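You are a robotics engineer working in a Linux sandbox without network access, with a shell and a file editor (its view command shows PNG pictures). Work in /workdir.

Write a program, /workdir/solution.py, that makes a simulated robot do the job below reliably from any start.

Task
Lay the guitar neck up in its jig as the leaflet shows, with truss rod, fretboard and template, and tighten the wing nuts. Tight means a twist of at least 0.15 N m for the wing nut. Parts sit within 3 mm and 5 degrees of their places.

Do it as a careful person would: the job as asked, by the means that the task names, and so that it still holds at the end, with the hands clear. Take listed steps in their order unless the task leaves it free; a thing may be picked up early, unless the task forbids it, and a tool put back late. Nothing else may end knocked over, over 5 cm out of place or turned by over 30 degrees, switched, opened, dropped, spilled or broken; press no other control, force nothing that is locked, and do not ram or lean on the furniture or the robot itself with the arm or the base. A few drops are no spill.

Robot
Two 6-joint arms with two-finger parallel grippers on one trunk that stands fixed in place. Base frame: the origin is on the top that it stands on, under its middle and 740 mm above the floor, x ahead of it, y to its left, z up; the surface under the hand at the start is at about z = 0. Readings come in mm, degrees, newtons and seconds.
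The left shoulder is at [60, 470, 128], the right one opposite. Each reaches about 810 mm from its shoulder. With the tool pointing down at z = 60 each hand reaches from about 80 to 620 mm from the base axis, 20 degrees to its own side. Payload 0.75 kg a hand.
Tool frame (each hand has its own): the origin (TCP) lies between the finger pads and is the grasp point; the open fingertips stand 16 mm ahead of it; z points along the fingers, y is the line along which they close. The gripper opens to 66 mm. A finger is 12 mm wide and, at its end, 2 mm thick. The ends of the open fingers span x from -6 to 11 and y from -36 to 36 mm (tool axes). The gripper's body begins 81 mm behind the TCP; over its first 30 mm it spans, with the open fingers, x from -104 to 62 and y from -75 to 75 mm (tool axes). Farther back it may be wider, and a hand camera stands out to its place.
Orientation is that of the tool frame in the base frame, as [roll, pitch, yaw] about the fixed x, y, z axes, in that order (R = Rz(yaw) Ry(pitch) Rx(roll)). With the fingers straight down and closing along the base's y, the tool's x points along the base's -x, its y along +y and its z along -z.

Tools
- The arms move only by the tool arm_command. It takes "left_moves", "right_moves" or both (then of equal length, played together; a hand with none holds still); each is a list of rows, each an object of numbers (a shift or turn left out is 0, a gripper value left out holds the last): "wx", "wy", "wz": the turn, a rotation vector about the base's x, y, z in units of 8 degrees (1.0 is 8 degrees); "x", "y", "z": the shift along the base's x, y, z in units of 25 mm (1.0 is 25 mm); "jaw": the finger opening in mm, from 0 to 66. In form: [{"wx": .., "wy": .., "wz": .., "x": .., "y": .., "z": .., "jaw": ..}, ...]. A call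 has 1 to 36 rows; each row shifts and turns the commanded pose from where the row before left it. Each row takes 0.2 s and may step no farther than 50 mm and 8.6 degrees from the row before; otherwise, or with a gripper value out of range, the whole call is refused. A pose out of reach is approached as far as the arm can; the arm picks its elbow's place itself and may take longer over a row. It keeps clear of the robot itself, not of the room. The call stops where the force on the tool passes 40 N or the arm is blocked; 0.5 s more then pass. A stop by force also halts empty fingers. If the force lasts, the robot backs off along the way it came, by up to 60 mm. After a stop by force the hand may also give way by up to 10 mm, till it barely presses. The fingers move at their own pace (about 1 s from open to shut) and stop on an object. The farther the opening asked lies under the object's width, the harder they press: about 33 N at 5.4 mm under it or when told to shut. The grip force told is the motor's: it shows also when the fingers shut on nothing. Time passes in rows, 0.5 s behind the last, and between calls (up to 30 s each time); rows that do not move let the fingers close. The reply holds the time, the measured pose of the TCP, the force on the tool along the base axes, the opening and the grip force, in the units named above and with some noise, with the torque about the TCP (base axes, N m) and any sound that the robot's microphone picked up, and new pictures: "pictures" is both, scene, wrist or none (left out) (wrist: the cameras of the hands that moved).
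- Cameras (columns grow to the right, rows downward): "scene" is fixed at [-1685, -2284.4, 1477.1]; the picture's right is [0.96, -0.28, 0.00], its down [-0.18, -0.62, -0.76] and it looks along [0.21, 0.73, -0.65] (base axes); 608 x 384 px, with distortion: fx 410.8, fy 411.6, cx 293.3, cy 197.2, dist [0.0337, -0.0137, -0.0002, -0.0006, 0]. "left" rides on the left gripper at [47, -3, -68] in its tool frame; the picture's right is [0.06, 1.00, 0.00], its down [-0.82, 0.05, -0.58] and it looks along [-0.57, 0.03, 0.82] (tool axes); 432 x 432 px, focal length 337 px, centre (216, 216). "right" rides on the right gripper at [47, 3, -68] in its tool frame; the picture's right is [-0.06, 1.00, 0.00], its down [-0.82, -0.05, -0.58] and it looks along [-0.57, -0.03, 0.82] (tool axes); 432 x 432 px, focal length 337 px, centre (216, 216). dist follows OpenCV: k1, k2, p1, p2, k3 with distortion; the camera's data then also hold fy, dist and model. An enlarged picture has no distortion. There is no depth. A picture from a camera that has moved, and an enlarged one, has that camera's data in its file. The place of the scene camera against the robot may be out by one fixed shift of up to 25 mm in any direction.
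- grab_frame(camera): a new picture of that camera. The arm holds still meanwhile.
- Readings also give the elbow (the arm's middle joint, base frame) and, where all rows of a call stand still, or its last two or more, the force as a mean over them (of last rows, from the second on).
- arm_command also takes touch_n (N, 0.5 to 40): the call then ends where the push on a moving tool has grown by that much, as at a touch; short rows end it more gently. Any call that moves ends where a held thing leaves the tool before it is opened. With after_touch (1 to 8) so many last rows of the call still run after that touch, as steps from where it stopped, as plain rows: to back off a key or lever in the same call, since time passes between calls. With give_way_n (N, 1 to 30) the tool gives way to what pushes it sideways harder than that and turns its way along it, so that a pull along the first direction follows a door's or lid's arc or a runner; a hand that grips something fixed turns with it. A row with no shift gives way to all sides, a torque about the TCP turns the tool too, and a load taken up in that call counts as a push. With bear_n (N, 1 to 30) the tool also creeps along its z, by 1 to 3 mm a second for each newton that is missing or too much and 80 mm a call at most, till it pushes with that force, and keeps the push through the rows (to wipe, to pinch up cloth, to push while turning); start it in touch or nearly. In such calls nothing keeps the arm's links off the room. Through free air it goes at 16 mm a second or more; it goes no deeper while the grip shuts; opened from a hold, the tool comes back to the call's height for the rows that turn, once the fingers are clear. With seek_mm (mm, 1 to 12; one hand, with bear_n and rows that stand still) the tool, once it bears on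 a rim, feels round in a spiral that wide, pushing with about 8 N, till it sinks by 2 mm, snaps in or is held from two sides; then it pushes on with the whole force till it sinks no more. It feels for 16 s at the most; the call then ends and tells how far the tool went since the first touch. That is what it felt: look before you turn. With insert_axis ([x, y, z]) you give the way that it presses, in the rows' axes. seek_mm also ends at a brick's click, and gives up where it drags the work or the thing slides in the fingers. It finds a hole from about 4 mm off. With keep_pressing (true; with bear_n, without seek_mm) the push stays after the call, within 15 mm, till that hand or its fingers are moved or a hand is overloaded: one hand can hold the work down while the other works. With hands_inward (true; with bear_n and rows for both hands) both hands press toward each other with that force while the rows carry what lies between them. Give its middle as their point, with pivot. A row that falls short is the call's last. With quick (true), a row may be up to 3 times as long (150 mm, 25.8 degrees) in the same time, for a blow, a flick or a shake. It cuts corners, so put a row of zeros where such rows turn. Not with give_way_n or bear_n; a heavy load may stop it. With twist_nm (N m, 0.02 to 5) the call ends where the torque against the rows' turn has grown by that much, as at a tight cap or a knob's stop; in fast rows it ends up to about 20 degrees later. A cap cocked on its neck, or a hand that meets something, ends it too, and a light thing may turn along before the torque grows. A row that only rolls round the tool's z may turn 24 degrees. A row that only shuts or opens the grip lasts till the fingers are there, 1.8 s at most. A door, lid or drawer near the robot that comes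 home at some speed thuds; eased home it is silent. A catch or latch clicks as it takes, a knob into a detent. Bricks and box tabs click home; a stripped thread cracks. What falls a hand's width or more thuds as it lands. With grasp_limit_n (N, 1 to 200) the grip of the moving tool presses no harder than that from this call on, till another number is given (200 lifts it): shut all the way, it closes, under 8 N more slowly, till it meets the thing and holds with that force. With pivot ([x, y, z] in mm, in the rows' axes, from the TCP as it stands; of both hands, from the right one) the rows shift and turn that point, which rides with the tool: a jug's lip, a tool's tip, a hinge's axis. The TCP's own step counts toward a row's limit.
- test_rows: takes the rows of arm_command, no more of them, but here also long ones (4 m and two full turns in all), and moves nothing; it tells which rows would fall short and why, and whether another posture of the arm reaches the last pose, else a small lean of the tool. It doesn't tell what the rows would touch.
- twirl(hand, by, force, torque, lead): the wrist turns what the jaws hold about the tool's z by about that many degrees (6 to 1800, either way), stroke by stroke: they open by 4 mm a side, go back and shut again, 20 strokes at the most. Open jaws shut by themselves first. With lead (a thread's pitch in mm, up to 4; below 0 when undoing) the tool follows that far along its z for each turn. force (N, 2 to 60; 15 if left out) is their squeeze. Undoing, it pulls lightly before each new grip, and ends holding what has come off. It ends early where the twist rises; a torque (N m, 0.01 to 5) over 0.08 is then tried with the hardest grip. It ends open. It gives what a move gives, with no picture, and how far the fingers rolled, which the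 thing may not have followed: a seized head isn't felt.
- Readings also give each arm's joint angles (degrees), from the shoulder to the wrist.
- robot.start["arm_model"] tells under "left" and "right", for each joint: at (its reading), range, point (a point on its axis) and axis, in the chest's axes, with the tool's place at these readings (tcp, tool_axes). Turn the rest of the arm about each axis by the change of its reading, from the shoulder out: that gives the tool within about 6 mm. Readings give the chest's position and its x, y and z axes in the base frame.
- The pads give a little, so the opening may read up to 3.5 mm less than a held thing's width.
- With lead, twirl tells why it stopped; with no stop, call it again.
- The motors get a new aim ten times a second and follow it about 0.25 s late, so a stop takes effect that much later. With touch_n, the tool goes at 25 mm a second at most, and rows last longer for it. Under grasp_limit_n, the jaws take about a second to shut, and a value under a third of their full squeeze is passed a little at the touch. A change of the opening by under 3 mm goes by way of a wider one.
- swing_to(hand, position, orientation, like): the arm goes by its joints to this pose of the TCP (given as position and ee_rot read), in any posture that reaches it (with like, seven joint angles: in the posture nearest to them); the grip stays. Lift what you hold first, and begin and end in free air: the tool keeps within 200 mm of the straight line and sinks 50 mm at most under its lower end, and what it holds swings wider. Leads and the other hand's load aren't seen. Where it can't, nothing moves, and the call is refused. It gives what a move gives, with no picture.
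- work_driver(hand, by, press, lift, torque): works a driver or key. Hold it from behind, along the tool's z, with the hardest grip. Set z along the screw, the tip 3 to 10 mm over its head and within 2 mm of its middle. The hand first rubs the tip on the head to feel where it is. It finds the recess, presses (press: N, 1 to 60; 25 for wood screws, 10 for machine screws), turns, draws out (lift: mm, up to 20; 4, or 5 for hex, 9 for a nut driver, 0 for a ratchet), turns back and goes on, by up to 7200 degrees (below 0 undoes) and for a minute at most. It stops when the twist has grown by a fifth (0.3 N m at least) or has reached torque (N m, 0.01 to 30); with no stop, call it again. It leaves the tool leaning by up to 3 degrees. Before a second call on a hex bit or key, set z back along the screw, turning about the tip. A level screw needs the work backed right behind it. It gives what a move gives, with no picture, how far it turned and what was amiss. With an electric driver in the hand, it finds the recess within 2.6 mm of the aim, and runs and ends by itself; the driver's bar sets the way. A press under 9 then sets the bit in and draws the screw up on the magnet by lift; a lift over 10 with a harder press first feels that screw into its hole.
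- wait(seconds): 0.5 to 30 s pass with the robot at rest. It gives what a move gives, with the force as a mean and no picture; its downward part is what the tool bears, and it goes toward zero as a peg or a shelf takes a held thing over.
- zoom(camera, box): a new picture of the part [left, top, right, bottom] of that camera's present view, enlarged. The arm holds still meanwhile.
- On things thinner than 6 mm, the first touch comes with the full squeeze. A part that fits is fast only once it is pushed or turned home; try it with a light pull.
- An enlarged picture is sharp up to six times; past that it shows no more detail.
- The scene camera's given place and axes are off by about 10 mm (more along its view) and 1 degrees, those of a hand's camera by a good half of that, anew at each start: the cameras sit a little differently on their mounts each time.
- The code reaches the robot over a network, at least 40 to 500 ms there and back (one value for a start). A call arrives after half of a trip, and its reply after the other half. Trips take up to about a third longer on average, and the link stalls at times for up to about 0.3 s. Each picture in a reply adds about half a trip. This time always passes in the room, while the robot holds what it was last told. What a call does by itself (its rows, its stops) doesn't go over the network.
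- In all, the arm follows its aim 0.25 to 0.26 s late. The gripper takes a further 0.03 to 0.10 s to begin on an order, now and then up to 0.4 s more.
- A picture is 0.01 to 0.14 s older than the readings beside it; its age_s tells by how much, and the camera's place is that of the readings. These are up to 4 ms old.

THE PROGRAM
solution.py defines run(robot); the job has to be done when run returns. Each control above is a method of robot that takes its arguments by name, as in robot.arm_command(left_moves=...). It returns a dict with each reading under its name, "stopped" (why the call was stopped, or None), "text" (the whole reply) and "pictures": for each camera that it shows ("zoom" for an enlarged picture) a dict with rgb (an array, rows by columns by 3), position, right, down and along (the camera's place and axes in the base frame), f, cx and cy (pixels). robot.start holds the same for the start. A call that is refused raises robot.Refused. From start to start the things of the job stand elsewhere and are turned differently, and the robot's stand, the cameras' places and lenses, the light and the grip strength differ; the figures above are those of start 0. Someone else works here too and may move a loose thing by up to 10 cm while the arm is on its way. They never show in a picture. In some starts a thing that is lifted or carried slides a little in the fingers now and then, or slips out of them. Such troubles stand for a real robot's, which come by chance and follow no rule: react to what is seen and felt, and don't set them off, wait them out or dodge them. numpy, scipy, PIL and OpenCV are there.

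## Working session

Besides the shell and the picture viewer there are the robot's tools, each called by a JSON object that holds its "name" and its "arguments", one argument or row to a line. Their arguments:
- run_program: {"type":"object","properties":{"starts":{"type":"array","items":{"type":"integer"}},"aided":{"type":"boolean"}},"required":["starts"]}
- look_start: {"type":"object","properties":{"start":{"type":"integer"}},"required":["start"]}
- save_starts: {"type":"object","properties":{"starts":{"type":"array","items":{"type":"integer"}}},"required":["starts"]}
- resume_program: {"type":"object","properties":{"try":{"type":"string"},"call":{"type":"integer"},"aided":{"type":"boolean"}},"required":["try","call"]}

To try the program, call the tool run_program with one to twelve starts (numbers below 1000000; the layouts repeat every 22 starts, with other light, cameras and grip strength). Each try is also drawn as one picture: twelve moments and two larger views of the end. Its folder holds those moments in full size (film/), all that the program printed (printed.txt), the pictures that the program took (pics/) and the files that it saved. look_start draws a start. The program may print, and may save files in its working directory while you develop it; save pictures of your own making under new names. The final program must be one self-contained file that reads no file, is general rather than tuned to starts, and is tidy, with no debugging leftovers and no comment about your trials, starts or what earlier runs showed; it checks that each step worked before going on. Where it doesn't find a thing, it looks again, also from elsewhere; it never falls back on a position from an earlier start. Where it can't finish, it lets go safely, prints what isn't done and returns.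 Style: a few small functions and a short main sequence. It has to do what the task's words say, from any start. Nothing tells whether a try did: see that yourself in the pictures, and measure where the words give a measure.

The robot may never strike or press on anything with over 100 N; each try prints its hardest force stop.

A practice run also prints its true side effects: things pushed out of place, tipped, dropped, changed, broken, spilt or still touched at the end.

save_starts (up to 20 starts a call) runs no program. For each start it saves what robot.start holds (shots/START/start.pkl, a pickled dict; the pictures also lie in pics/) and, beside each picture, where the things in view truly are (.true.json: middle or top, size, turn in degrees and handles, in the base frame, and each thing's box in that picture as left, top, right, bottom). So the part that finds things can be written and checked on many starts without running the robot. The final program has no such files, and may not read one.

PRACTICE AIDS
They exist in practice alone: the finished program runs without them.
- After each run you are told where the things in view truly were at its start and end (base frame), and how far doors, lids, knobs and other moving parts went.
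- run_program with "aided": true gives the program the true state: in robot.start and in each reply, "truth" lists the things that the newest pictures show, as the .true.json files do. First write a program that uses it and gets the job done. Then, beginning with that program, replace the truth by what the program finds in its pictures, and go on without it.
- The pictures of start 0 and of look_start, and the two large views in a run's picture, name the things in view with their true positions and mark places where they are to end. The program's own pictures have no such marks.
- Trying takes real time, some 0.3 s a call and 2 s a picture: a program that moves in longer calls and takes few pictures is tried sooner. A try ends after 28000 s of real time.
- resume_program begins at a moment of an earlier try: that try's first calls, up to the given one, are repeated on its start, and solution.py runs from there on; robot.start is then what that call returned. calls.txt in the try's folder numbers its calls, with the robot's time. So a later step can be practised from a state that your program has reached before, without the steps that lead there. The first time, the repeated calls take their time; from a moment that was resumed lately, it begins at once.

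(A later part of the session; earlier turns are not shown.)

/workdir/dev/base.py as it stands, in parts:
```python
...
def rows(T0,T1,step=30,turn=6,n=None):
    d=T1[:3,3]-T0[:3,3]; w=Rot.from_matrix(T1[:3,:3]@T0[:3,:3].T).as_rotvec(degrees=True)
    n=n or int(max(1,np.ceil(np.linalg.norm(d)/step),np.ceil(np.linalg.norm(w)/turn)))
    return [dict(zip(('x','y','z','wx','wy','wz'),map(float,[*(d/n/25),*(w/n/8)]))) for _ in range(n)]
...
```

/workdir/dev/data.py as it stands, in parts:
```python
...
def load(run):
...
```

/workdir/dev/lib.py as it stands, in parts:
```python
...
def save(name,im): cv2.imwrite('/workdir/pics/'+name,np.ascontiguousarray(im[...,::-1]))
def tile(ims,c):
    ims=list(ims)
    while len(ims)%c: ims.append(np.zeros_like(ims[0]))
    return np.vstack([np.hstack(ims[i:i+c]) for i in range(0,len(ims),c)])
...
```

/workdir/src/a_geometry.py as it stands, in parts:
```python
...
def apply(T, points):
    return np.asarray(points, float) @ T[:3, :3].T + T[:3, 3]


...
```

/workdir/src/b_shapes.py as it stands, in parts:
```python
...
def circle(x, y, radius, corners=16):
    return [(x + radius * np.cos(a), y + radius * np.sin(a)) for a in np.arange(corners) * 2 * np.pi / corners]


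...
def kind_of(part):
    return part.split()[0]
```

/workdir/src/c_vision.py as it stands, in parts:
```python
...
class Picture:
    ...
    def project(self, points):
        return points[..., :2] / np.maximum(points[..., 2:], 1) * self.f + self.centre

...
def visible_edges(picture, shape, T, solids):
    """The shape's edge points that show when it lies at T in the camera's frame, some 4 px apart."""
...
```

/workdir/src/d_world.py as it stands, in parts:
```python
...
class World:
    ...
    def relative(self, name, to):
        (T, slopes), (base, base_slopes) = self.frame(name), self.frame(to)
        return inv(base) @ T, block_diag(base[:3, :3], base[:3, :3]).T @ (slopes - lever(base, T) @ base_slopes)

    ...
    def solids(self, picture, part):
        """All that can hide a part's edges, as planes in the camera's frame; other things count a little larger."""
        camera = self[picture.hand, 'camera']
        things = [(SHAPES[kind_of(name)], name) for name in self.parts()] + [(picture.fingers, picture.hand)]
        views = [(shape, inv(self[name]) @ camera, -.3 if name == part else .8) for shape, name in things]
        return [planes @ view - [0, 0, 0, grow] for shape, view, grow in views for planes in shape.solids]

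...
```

View /workdir/pics/b.png

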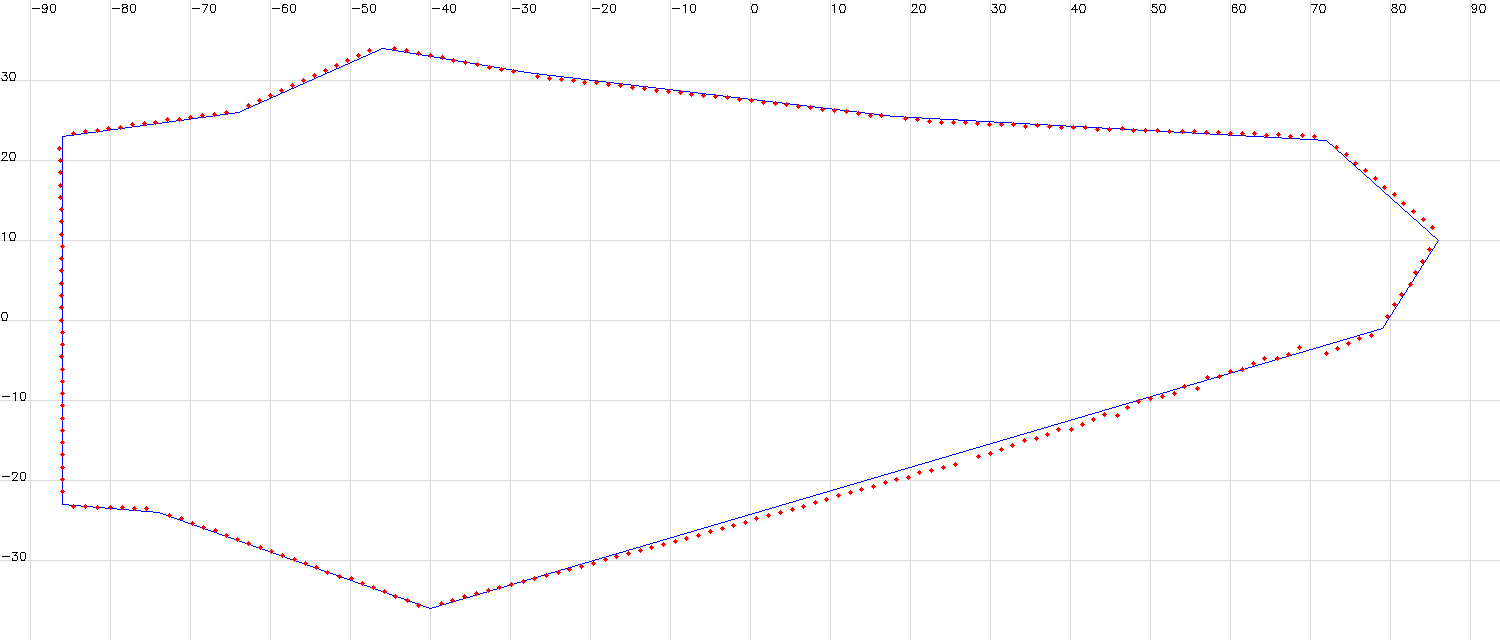

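```bash
cd /workdir; cat dev/u4.py; cat dev/base.py; cat dev/e1.py; ls runs runs/006_start0/pics | head -80
```

```text
from lib import *
from multiprocessing import Pool
import copy
def edge_obs(w,p,n,reach=6):
    sh=SHAPES[kind_of(n)];T=w.relative(n,(p.hand,'camera'))[0];s2=copy.copy(sh);s2.edges=sh.edges.copy();s2.edges[:,12]=np.arange(len(sh.edges))
    px,nm,sl,k,dk=visible_edges(p,s2,T,w.solids(p,n))
    if len(px)<3: return np.zeros((0,7))
    m,o,_=find_edges(p,px,nm,sh.edges[k,12].astype(int),dk,reach);W=m/(1+(o/4)**2);j=W.argmax(1);r=np.arange(len(j))
    A=np.einsum('ni,nij->nj',nm,sl[:,:,:3])@T[:3,:3]
    return np.c_[k,o[r,j],m[r,j],A,norm(A,axis=1)]
def one(s):
  w,P=old(f'006_start{s}')
  for p in P[:3]:
    if not p.zoom: w.follow(p.hand,p.joints);w.match(p,p.hand,p.fingers,[])
  g=spread([4,4,.05],[.02,.02,2])
  for n,T in dict(jig=flat(368,165,0,-90),neck=flat(237,136,0,-89),board=flat(536,351,12,-90),rod=flat(473,351,12,-90),template=flat(486,-149,12,-90),block=flat(378,-266,0,-69)).items(): w.put(n,T,g)
  w.put('bar 0',flat(626,-204,0,58),g);w.put('bar 1',flat(515,47,0,-86),g)
  for k,y in enumerate((22,-22)): w.put(f'pin {k}',flat(0,y,9),spread([.3,.3,.2],.5),'block')
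  for k,T in enumerate((flat(348,555,0,33),flat(402,608,0,105))): w.put(f'nut {k}',T,spread([3,3,.05],[.05,.05,10]))
  D={};S={}
  for rep in range(2):
    for k,p in enumerate(P):
      if p.i>=51: continue
      sh=w.see(p);p.maps={}
      if rep==0: continue
      p.w=copy.deepcopy(w)
      for n,v in sh.items():
        if v is not None: S.setdefault(kind_of(n),[]).append(round(v,2))
        if v and v>.1: D.setdefault(kind_of(n),[]).append(edge_obs(w,p,n))
  pickle.dump(P,open(f'cl{s}.pkl','wb'))
  return D,S
def report(kind,O,groups):
    E=SHAPES[kind].edges
    for name,sel in groups.items():
        o=O[sel[O[:,0].astype(int)]];rows=E[o[:,0].astype(int)]
        if len(o)<8: print(kind,name,'few');continue
        sw=np.where(rows[:,13]==ROUND,o[:,6],(o[:,3:6]*rows[:,3:6]).sum(1));A=np.c_[o[:,3:6],sw];x=np.zeros(4)
        for sg in(4,2,1,1):
            W=o[:,2]/(1+((o[:,1]-A@x)/sg)**2)**2;H=(A.T*W)@A+np.eye(4)*.3;x=np.linalg.solve(H,A.T@(W*o[:,1]))
        print(kind,name,len(o),'xyz,swell',x,'+-',np.sqrt(np.diag(inv(H))),'inl',(W>.2).mean().round(2))
if __name__=='__main__':
    cv2.setNumThreads(1);R=Pool(2).map(one,[0,22,44,66]);O={k:np.vstack([a for D,_ in R for a in D.get(k,[])]) for k in SHAPES};pickle.dump(O,open('obs.pkl','wb'))
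    for k in SHAPES: v=np.concatenate([S[k] for _,S in R]);print(k,len(v),np.percentile(v,[2,10,30,50]))
    near=lambda E,x,y,r:norm(E[:,:2]-[x,y],axis=1)<r
    E=SHAPES['jig'].edges;st=E[:,12]==COLOUR['steel'];rd=E[:,12]==COLOUR['red'];G={}
    for x,y in STUDS: G[f'stud{x,y}']=near(E,x,y,9)&(E[:,13]==ROUND)
    G['studtop']=st&(E[:,2]>60)&(E[:,13]==RIM);G['washer']=st&(E[:,2]<25)&(E[:,13]==RIM)
    for nm,x in(('heel',-290),('nut',100)):
        for top in(0,1):
            b=rd&(abs(E[:,0]-x)<20)&((E[:,2]>20)==top);G[f'{nm} in top{top}']=b&(E[:,4]*E[:,1]<-1);G[f'{nm} out top{top}']=b&(E[:,4]*E[:,1]>1)
            G[f'{nm} +x top{top}']=b&(E[:,3]>.5);G[f'{nm} -x top{top}']=b&(E[:,3]<-.5)
    for top in(0,1):
        b=rd&(abs(E[:,0])>320)&((E[:,2]>20)==top);G[f'end in top{top}']=b&(E[:,3]*E[:,0]<-1);G[f'end out top{top}']=b&(E[:,3]*E[:,0]>1);G[f'end side top{top}']=b&(abs(E[:,4])>.5)
    report('jig',O['jig'],G)
    E=SHAPES['neck'].edges;report('neck',O['neck'],{f'{p}':near(E,*p,5) for p in PEGS+PIN_HOLES})
    E=SHAPES['template'].edges;report('template',O['template'],{f'{p}':near(E,*p,8) for p in((-64,0),(14,10))})
    E=SHAPES['nut'].edges;hub=near(E,0,0,7.05)&(abs(E[:,11])>1);report('nut',O['nut'],dict(bore=E[:,13]==HOLE,top=hub&(E[:,2]>5),foot=hub&(E[:,2]<5),wingtop=E[:,5]>.95))
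    E=SHAPES['pin'].edges;report('pin',O['pin'],dict(side=E[:,13]==ROUND,top=(E[:,13]==RIM)&(E[:,2]>20)))
    E=SHAPES['template'].edges;o=O['template'];out=[]
    for k in np.flatnonzero(E[:,12]==COLOUR['white']):
        q=o[(o[:,0]==k)&(o[:,2]>.2)]
        if len(q)>3:
            sw=q[:,3:6]@E[k,3:6];out.append(E[k,:2]+E[k,3:5]*(q[:,1]*sw).sum()/(sw**2).sum())
    out=np.array(out);np.save('tpl.npy',out);im=np.full((640,1500,3),255,np.uint8)
    for x in range(-90,91,10): cv2.line(im,(750+8*x,0),(750+8*x,640),(220,220,220));cv2.putText(im,str(x),(750+8*x,12),0,.4,(0,0,0))
    for y in range(-30,31,10): cv2.line(im,(0,320-8*y),(1500,320-8*y),(220,220,220));cv2.putText(im,str(y),(0,320-8*y),0,.4,(0,0,0))
    cv2.polylines(im,[np.int32(np.array(TEMPLATE)*[8,-8]+[750,320])],True,(0,0,255))
    for p in out: cv2.circle(im,tuple(np.int32(p*[8,-8]+[750,320])),2,(255,0,0),-1)
    save('b.png',im)
import numpy as np, pickle, time, cv2
from scipy.spatial.transform import Rotation as Rot
np.set_printoptions(precision=2,suppress=True,linewidth=200)
DOWN=np.diag([-1.,1,-1])
def rot(ax,a): return Rot.from_euler(ax,a,degrees=True).as_matrix()
def pose(p,R=np.eye(3)):
    T=np.eye(4);T[:3,:3]=R;T[:3,3]=p;return T
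inv=np.linalg.inv
J=[0,1,3,4,5,6]
class Kin:
    def __init__(s,start,h):
        m=start['arm_model'][h]; c=np.array(start['chest position'])
        s.q0=np.array(m['at'])[J]; s.rng=np.array(m['range'])[J]; s.pt=np.array(m['point'])[J]+c
        s.ax=np.array(m['axis'])[J]; s.ax/=np.linalg.norm(s.ax,axis=1)[:,None]
        s.T0=pose(np.array(m['tcp'])+c,Rot.from_matrix(np.array(m['tool_axes']).T).as_matrix())
    def fk(s,q,jac=False):
        T=np.eye(4);A=[];P=[]
        for a,p,d in zip(s.ax,s.pt,np.radians(q-s.q0)):
            A.append(T[:3,:3]@a);P.append(T[:3,:3]@p+T[:3,3])
            R=cv2.Rodrigues(a*d)[0];T=T@pose(p-R@p,R)
        T=T@s.T0
        if not jac: return T
        A=np.array(A);P=np.array(P)
        return T,np.vstack([np.cross(A,T[:3,3]-P).T,A.T]),P
    def ik(s,T,q):
        q=np.array(q,float)
        for i in range(40):
            F,Jc,_=s.fk(q,True)
            e=np.r_[T[:3,3]-F[:3,3],200*cv2.Rodrigues(T[:3,:3]@F[:3,:3].T)[0].ravel()]
            if np.linalg.norm(e)<.05: break
            Jc[3:]*=200
            d=np.degrees(np.linalg.solve(Jc.T@Jc+100*np.eye(6),Jc.T@e)); d*=min(1,25/abs(d).max())
            q=np.clip(q+d,s.rng[:,0],s.rng[:,1])
        return q,np.linalg.norm(e)
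def reading(r,h): return pose(r[h+'_position'],rot('xyz',r[h+'_ee_rot']))
def rows(T0,T1,step=30,turn=6,n=None):
    d=T1[:3,3]-T0[:3,3]; w=Rot.from_matrix(T1[:3,:3]@T0[:3,:3].T).as_rotvec(degrees=True)
    n=n or int(max(1,np.ceil(np.linalg.norm(d)/step),np.ceil(np.linalg.norm(w)/turn)))
    return [dict(zip(('x','y','z','wx','wy','wz'),map(float,[*(d/n/25),*(w/n/8)]))) for _ in range(n)]
class Bot:
    def __init__(s,robot):
        s.r=robot; s.last=robot.start; s.log=[('start',{},robot.start)]
        s.cmd={h:reading(robot.start,h) for h in('left','right')}
        s.kin={h:Kin(robot.start,h) for h in s.cmd}
    def call(s,name,**k):
        r=getattr(s.r,name)(**k)
        if 'left_position' in r: s.last=r
        s.log.append((name,k,r)); return r
    def move(s,tg,jaw=None,step=30,turn=6,**k):
        n=max(len(rows(s.cmd[h],T,step,turn)) for h,T in tg.items())
        mv={h+'_moves':rows(s.cmd[h],T,n=n) for h,T in tg.items()}
        if jaw is not None:
            for m in mv.values(): m[0]['jaw']=jaw
        r=s.call('arm_command',**mv,**k)
        s.cmd.update(tg)
        if r['stopped'] or 'out of reach' in r['text']: print('!!',r['stopped'],[l for l in r['text'].split('\n') if 'reach' in l])
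        return r
    def save(s): pickle.dump(s.log,open('log.pkl','wb'))
def cam_pose(p): return pose(p['position'],Rot.from_matrix(np.array([p['right'],p['down'],p['along']]).T).as_matrix())
def project(p,X,C=None):
    C=cam_pose(p) if C is None else C
    Y=(np.atleast_2d(X)-C[:3,3])@C[:3,:3]
    return Y[:,:2]/Y[:,2:]*p['f']+[p['cx'],p['cy']]
def view_pose(X,yaw,pitch,dist,lean=22):
    R=rot('z',yaw)@rot('y',pitch)@DOWN
    d=np.array([-np.sin(np.radians(lean)),0,np.cos(np.radians(lean))])
    return pose(np.array(X,float)-R@(np.array([47,0,-68])+d*dist),R)
def moved(T,d): return pose(T[:3,3]+d[:3],cv2.Rodrigues(np.array(d[3:6],float))[0]@T[:3,:3])
def delta(T,T0): return np.r_[T[:3,3]-T0[:3,3],cv2.Rodrigues(T[:3,:3]@T0[:3,:3].T)[0].ravel()]
def deg(d): return np.r_[d[:3],np.degrees(d[3:])]
def row(d,**k): return dict(zip(('x','y','z','wx','wy','wz'),map(float,[*(np.array(d[:3])/25),*(np.array(d[3:])/8)])),**k)
def run(robot):
    b=Bot(robot); t0=time.time()
    def both(p,R,**k):
        M=np.diag([1,-1,1.]); return b.move({'left':pose(p,R),'right':pose(M@p,M@R@M)},**k)
    both([250,200,320],rot('y',12)@DOWN,pictures='wrist')
    both([130,170,290],rot('z',-50)@rot('y',15)@DOWN,pictures='wrist')
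    both([170,260,290],rot('z',30)@rot('y',15)@DOWN)
    both([230,330,320],rot('z',90)@rot('y',25)@DOWN,pictures='wrist')
    both([300,450,330],rot('z',20)@rot('y',15)@DOWN,pictures='wrist')
    print('wall',time.time()-t0)
    b.save()
runs:
002_start1
004_start0
005_start0
005_start1
005_start10
005_start2
005_start3
005_start4
005_start5
005_start6
005_start7
005_start8
005_start9
006_start0
006_start22
006_start44
006_start66
007_start2
008_start2
008_start5
009_start2
009_start5
010_start2
011_start2
011_start5

runs/006_start0/pics:
000_left.json
000_left.png
000_right.json
000_right.png
000_scene.json
000_scene.png
001_left.json
001_left.png
002_zoom.json
002_zoom.png
003_left.json
003_left.png
004_left.json
004_left.png
006_zoom.json
006_zoom.png
007_left.json
007_left.png
008_left.json
008_left.png
009_zoom.json
009_zoom.png
010_zoom.json
010_zoom.png
011_left.json
011_left.png
013_zoom.json
013_zoom.png
014_left.json
014_left.png
015_zoom.json
015_zoom.png
016_left.json
016_left.png
017_zoom.json
017_zoom.png
018_left.json
018_left.png
020_zoom.json
020_zoom.png
021_left.json
021_left.png
022_left.json
022_left.png
024_zoom.json
024_zoom.png
025_left.json
025_left.png
026_zoom.json
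026_zoom.png
027_left.json
027_left.png
```

View /workdir/start0/pics/000_scene.png

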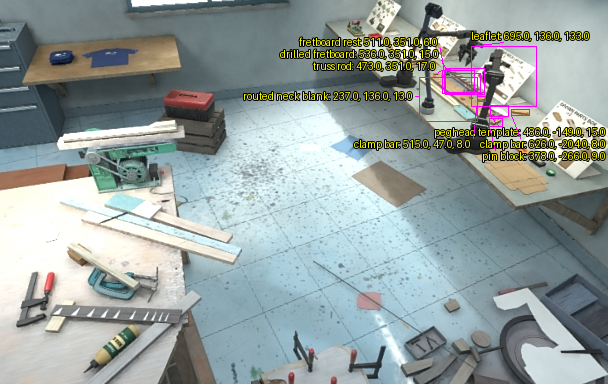

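```bash
cd /workdir; cat mont.py; cat dev/u5.py; ls runs/006_start0/pics/*.png | wc -l; python3 - <<'E'
import cv2,glob,numpy as np
fs=sorted(glob.glob('/workdir/runs/006_start0/pics/*.png'))[3:]
ims=[]
for f in fs[:40]:
    im=cv2.resize(cv2.imread(f),(240,240))[::-1,::-1].copy();cv2.putText(im,f[-12:-4],(2,12),0,.4,(0,255,255));ims.append(im)
while len(ims)%8: ims.append(ims[0]*0)
cv2.imwrite('pics/a.png',np.vstack([np.hstack(ims[i:i+8]) for i in range(0,len(ims),8)]))
E
```

```text
import sys
from PIL import Image, ImageDraw
def mont(files,out,cols=3,rot=True,scale=1.0,label=True):
    ims=[Image.open(f).convert('RGB') for f in files]
    if rot: ims=[i.rotate(180) if i.size[0]==i.size[1] else i for i in ims]
    if scale!=1: ims=[i.resize((int(i.size[0]*scale),int(i.size[1]*scale)),Image.LANCZOS) for i in ims]
    w=max(i.size[0] for i in ims);h=max(i.size[1] for i in ims)
    rows=(len(ims)+cols-1)//cols
    W=Image.new('RGB',(w*cols,h*rows))
    for k,i in enumerate(ims):
        W.paste(i,((k%cols)*w,(k//cols)*h))
        if label: ImageDraw.Draw(W).text(((k%cols)*w+3,(k//cols)*h+3),files[k].split('/')[-1][:-4],fill=(255,0,255))
    W.save(out)
if __name__=='__main__':
    import argparse
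    a=argparse.ArgumentParser();a.add_argument('out');a.add_argument('files',nargs='+');a.add_argument('-c',type=int,default=3);a.add_argument('-n',action='store_true');a.add_argument('-s',type=float,default=1)
    a=a.parse_args(); mont(a.files,a.out,a.c,not a.n,a.s)
from lib import *
def wire(w,pic,z=1.,text=''):
    im=cv2.resize(pic.rgb,None,fx=z,fy=z,interpolation=cv2.INTER_CUBIC);sol=w.solids(pic)
    return overlay(w,pic,z,text)
P=pickle.load(open('cl0.pkl','rb'))
save('a.png',tile([overlay(P[k].w,P[k],1.15,str(k)) for k in map(int,sys.argv[1:])],3))
60
```

View /workdir/pics/a.png

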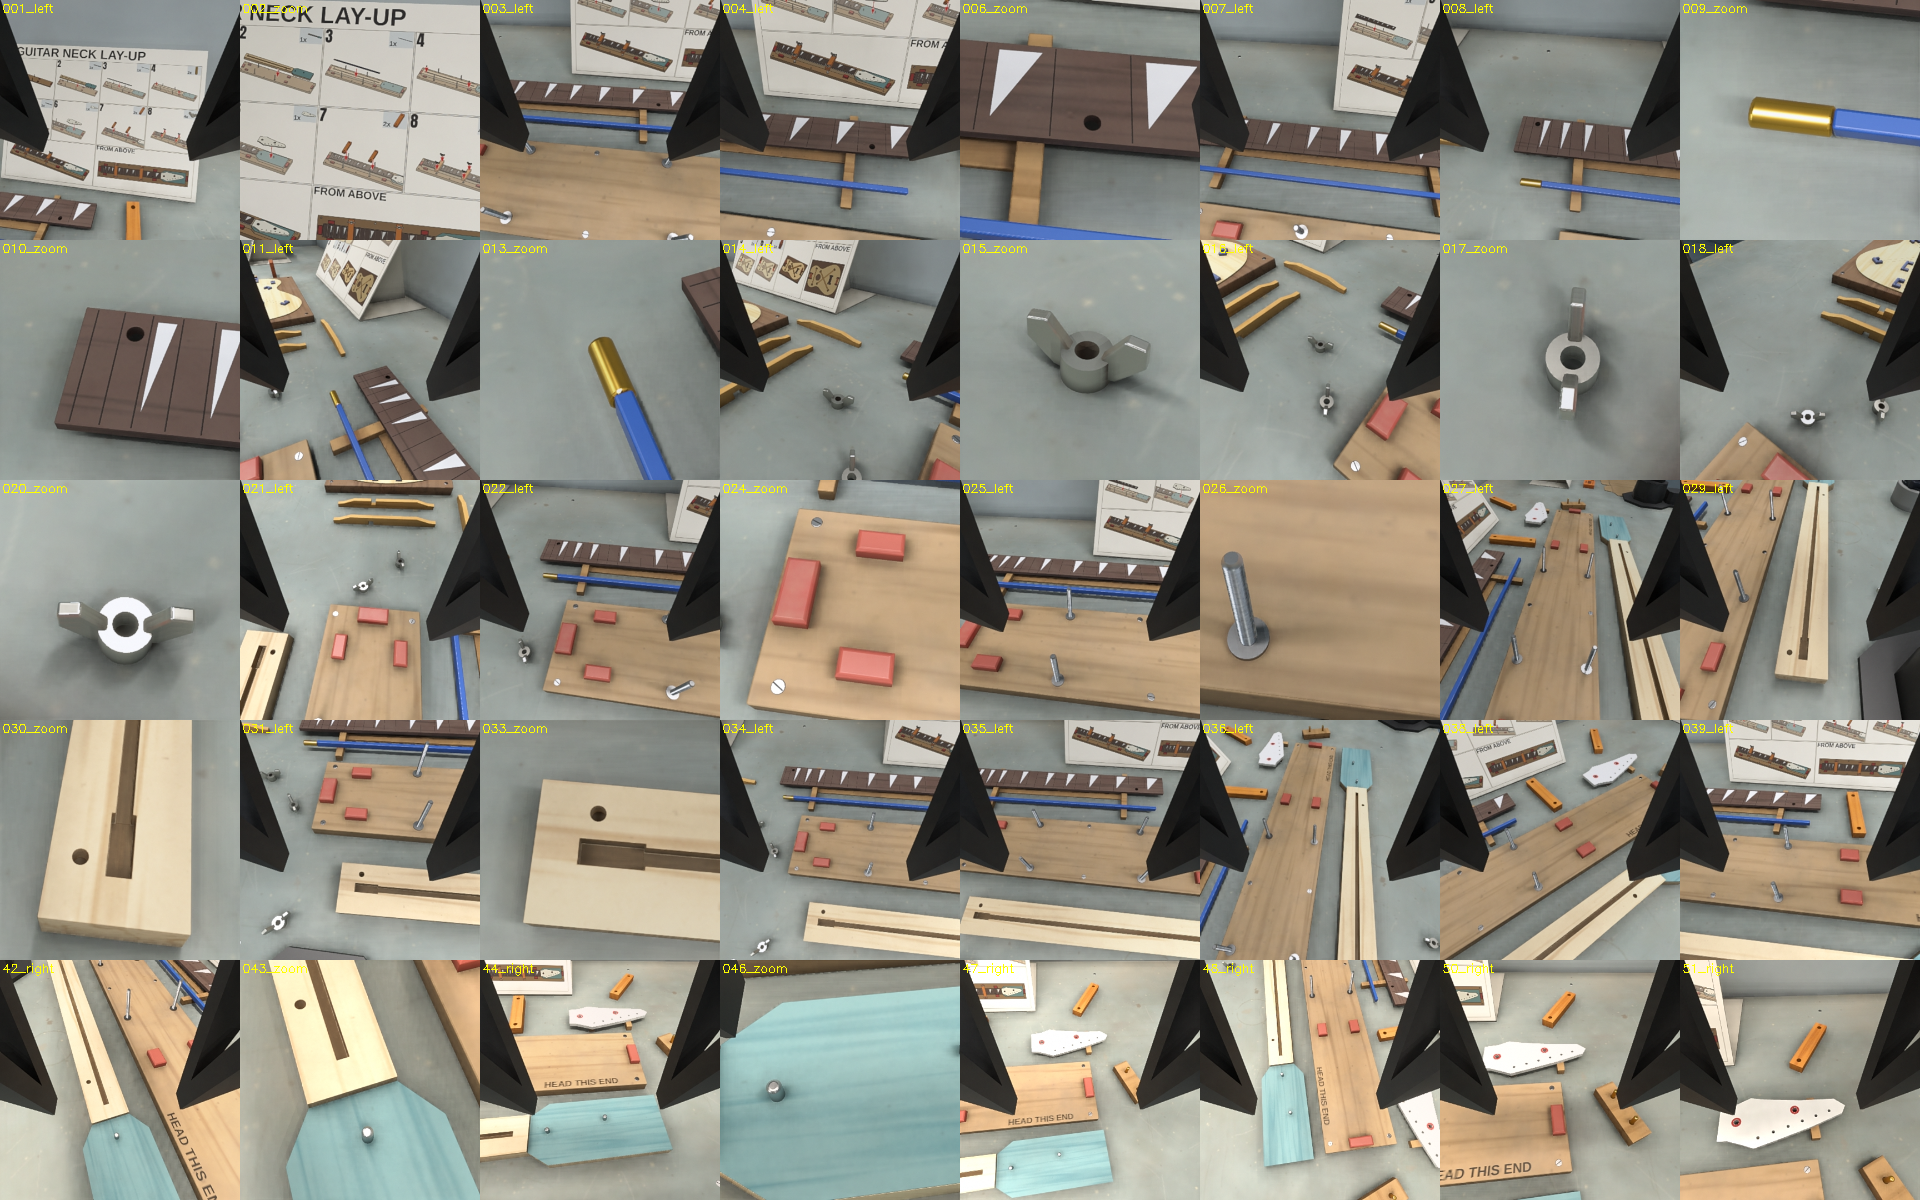

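```bash
cd /workdir/dev; cat > u6.py <<'E'
from u4 import *
O=pickle.load(open('obs.pkl','rb'));E=SHAPES['jig'].edges;rd=E[:,12]==COLOUR['red'];o=O['jig']
def face(sel,name):
    q=o[sel[o[:,0].astype(int)]];rows=E[q[:,0].astype(int)]
    if len(q)<5: return f'{name} few'
    sw=(q[:,3:6]*rows[:,3:6]).sum(1);A=np.c_[sw,q[:,5]];x=np.zeros(2)
    for sg in(4,2,1,1):
        W=q[:,2]/(1+((q[:,1]-A@x)/sg)**2)**2;H=(A.T*W)@A+np.diag([.1,3]);x=np.linalg.solve(H,A.T@(W*q[:,1]))
    return f'{name} n{len(q)} out{x[0]:.2f} z{x[1]:.2f} i{(W>.2).mean():.1f}'
for cx,cy in ((336.9,0),(-336.9,0),(-290.2,37.2),(-290.2,-37.2),(100.1,35.5),(100.1,-35.5)):
    b=rd&(norm(E[:,:2]-[cx,cy],axis=1)<24)
    for top in (1,0):
        print(cx,cy,'top' if top else 'foot',' | '.join(face(b&((E[:,2]>20)==top)&(E[:,3:5]@d>.5),n) for n,d in (('+x',[1,0]),('-x',[-1,0]),('+y',[0,1]),('-y',[0,-1]))))
E
OMP_NUM_THREADS=1 python3 u6.py; python3 -c "
import numpy as np
t=np.load('/workdir/dev/tpl.npy');t=t[(t[:,1]<0)&(t[:,0]>-41)];print(t[::4].round(1).tolist())"; cat /workdir/shots/0/pics/000_left.true.json | head -c 1500
```

```text
336.9 0 top +x n215 out1.00 z0.66 i0.8 | -x n169 out-2.62 z0.29 i0.7 | +y n151 out0.57 z0.04 i0.9 | -y n34 out-0.15 z0.02 i0.9
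336.9 0 foot +x n108 out0.57 z0.08 i0.7 | -x n248 out-2.94 z0.40 i0.6 | +y n30 out-2.57 z0.02 i0.9 | -y n177 out0.19 z0.65 i0.8
-336.9 0 top +x n102 out1.98 z-0.49 i0.9 | -x n312 out-0.02 z0.14 i0.9 | +y n179 out0.67 z-0.35 i0.9 | -y n63 out0.53 z-0.11 i1.0
-336.9 0 foot +x n387 out0.64 z2.68 i0.7 | -x n37 out-0.31 z0.10 i0.5 | +y n40 out-0.04 z-0.05 i0.5 | -y n185 out0.05 z0.45 i0.9
-290.2 37.2 top +x n79 out0.03 z0.16 i0.9 | -x n136 out0.21 z-0.04 i0.9 | +y n291 out0.46 z0.07 i0.9 | -y n30 out-0.01 z0.04 i1.0
-290.2 37.2 foot +x n139 out0.22 z0.33 i0.7 | -x n26 out-0.02 z-0.01 i0.8 | +y few | -y n270 out0.00 z0.68 i0.9
-290.2 -37.2 top +x n94 out0.04 z0.48 i0.9 | -x n147 out0.16 z-0.14 i0.9 | +y n329 out0.44 z0.01 i1.0 | -y n57 out0.36 z0.04 i1.0
-290.2 -37.2 foot +x n95 out0.23 z0.09 i0.7 | -x n59 out0.02 z0.05 i0.9 | +y n41 out0.30 z-0.01 i0.7 | -y n293 out0.09 z0.57 i1.0
100.1 35.5 top +x n84 out0.07 z0.60 i1.0 | -x n34 out0.34 z0.12 i1.0 | +y n164 out0.63 z1.13 i0.9 | -y n17 out1.83 z0.01 i0.9
100.1 35.5 foot +x n32 out-6.14 z0.02 i0.6 | -x n82 out0.21 z0.41 i0.6 | +y n18 out-0.00 z0.00 i0.8 | -y n185 out0.85 z-0.44 i0.5
100.1 -35.5 top +x n99 out0.11 z0.51 i0.9 | -x n32 out0.39 z0.01 i1.0 | +y n227 out0.76 z0.68 i0.9 | -y n53 out1.63 z0.05 i1.0
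100.1 -35.5 foot +x n53 out-2.87 z0.07 i0.1 | -x n111 out0.10 z0.27 i0.5 | +y n9 out-0.38 z0.01 i0.6 | -y n209 out0.15 z-0.58 i0.4
[[-38.6, -35.4], [-32.7, -33.9], [-26.9, -32.3], [-21.0, -30.8], [-15.2, -29.2], [-9.3, -27.7], [-3.5, -26.1], [2.3, -24.5], [8.2, -22.8], [14.0, -21.2], [19.8, -19.7], [25.7, -18.0], [32.9, -15.6], [38.6, -13.7], [44.3, -11.8], [50.1, -9.8], [56.0, -8.5], [61.6, -6.2], [67.4, -4.3], [74.8, -3.0]]
{"time_s": 0.0, "things": [{"name": "routed neck blank", "centre": [237.0, 136.0, 13.0], "size": [655.0, 84.0, 26.0], "yaw": -89.0, "tilt": 0, "foot_top_z": [0.0, 26.0]}, {"name": "truss rod", "centre": [473.0, 351.0, 17.0], "size": [428.0, 9.0, 9.0], "yaw": -90.0, "tilt": 0, "foot_top_z": [12.0, 21.0], "box": [173, 193, 350, 213]}, {"name": "locating pin", "centre": [358.0, -274.0, 22.0], "size": [6.0, 6.0, 26.0], "yaw": 111.0, "tilt": 0, "foot_top_z": [9.0, 35.0]}, {"name": "locating pin", "centre": [399.0, -258.0, 22.0], "size": [6.0, 6.0, 26.0], "yaw": 111.0, "tilt": 0, "foot_top_z": [9.0, 35.0]}, {"name": "drilled fretboard", "centre": [536.0, 351.0, 15.0], "size": [465.0, 54.0, 6.0], "yaw": -90.0, "tilt": 0, "foot_top_z": [12.0, 18.0], "box": [155, 223, 371, 269]}, {"name": "peghead template", "centre": [486.0, -149.0, 15.0], "size": [172.0, 70.0, 6.0], "yaw": -90.0, "tilt": 0, "foot_top_z": [12.0, 18.0]}, {"name": "clamp bar", "centre": [626.0, -204.0, 8.0], "size": [24.0, 116.0, 16.0], "yaw": 58.0, "tilt": 0, "foot_top_z": [0.0, 16.0]}, {"name": "clamp bar", "centre": [515.0, 47.0, 8.0], "size": [24.0, 116.0, 16.0], "yaw": -86.0, "tilt": 0, "foot_top_z": [0.0, 16.0], "box": [80, 170, 112, 261]}, {"name": "pin block", "centre": [378.0, -266.0, 9.0], "size": [32.0, 90.0, 18.0], "yaw": -69.0, "tilt": 0, "foot_top_z": [0.0, 18.0]}, {"name": "template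 rest", "centre": [487.0, -148.0, 6.0], "size": [92.0, 60.0, 12.0], "yaw": -90.0, "tilt": 0, "foot_top_z": [0.0, 12.0]}, {"n
```

```bash
cd /workdir/dev; cat > u5.py <<'E'
from lib import *
P=pickle.load(open('cl0.pkl','rb'))
print([(k,p.i,p.zoom) for k,p in enumerate(P) if hasattr(p,'w')])
def crop(p,name,X,r=30,out=500):
    T=p.w.relative(name,(p.hand,'camera'))[0];c=apply(T,[X]);u=p.project(c)[0]
    if c[0,2]<30 or abs(u-216).max()>200: return None
    rp=r*p.f/c[0,2];z=out/2/rp
    im=cv2.warpAffine(p.rgb,np.array([[z,0,out/2-z*(u[0]-.5)-.5],[0,z,out/2-z*(u[1]-.5)-.5]]),(out,out),flags=cv2.INTER_CUBIC)
    px=visible_edges(p,SHAPES[kind_of(name)],T,p.w.solids(p,name))[0]
    for v in px: cv2.circle(im,tuple(np.int32(((v-u)*z+out/2-.5)*8)),8,(0,255,0),-1,cv2.LINE_AA,3)
    return rp,np.ascontiguousarray(im[::-1,::-1])
ims=[]
for X in ((-337,0,22),(337,0,22),(100,35,22)):
    c=[x for x in (crop(p,'jig',X) for p in P if hasattr(p,'w')) if x];c.sort(key=lambda x:-x[0]);ims+=[x[1] for x in c[:4]]
    while len(ims)%4: ims.append(ims[0]*0)
save('a.png',tile(ims,4))
E
OMP_NUM_THREADS=1 python3 u5.py
```

```text
[(0, 0, False), (1, 0, False), (2, 1, False), (3, 2, True), (4, 3, False), (5, 4, False), (6, 5, True), (7, 6, False), (8, 7, False), (9, 8, True), (10, 9, True), (11, 10, False), (12, 11, True), (13, 12, False), (14, 13, True), (15, 14, False), (16, 15, True), (17, 16, False), (18, 17, True), (19, 18, False), (20, 19, False), (21, 20, True), (22, 21, False), (23, 22, True), (24, 23, False), (25, 24, False), (26, 25, True), (27, 26, False), (28, 27, True), (29, 28, False), (30, 29, False), (31, 30, False), (32, 31, False), (33, 32, False), (34, 34, False), (35, 35, True), (36, 36, False), (37, 37, True), (38, 38, False), (39, 39, False), (40, 40, False), (41, 41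, False), (42, 42, True), (43, 43, False), (44, 44, False), (45, 45, True), (46, 46, False), (47, 47, True), (48, 48, False), (49, 49, True), (50, 50, False)]
```

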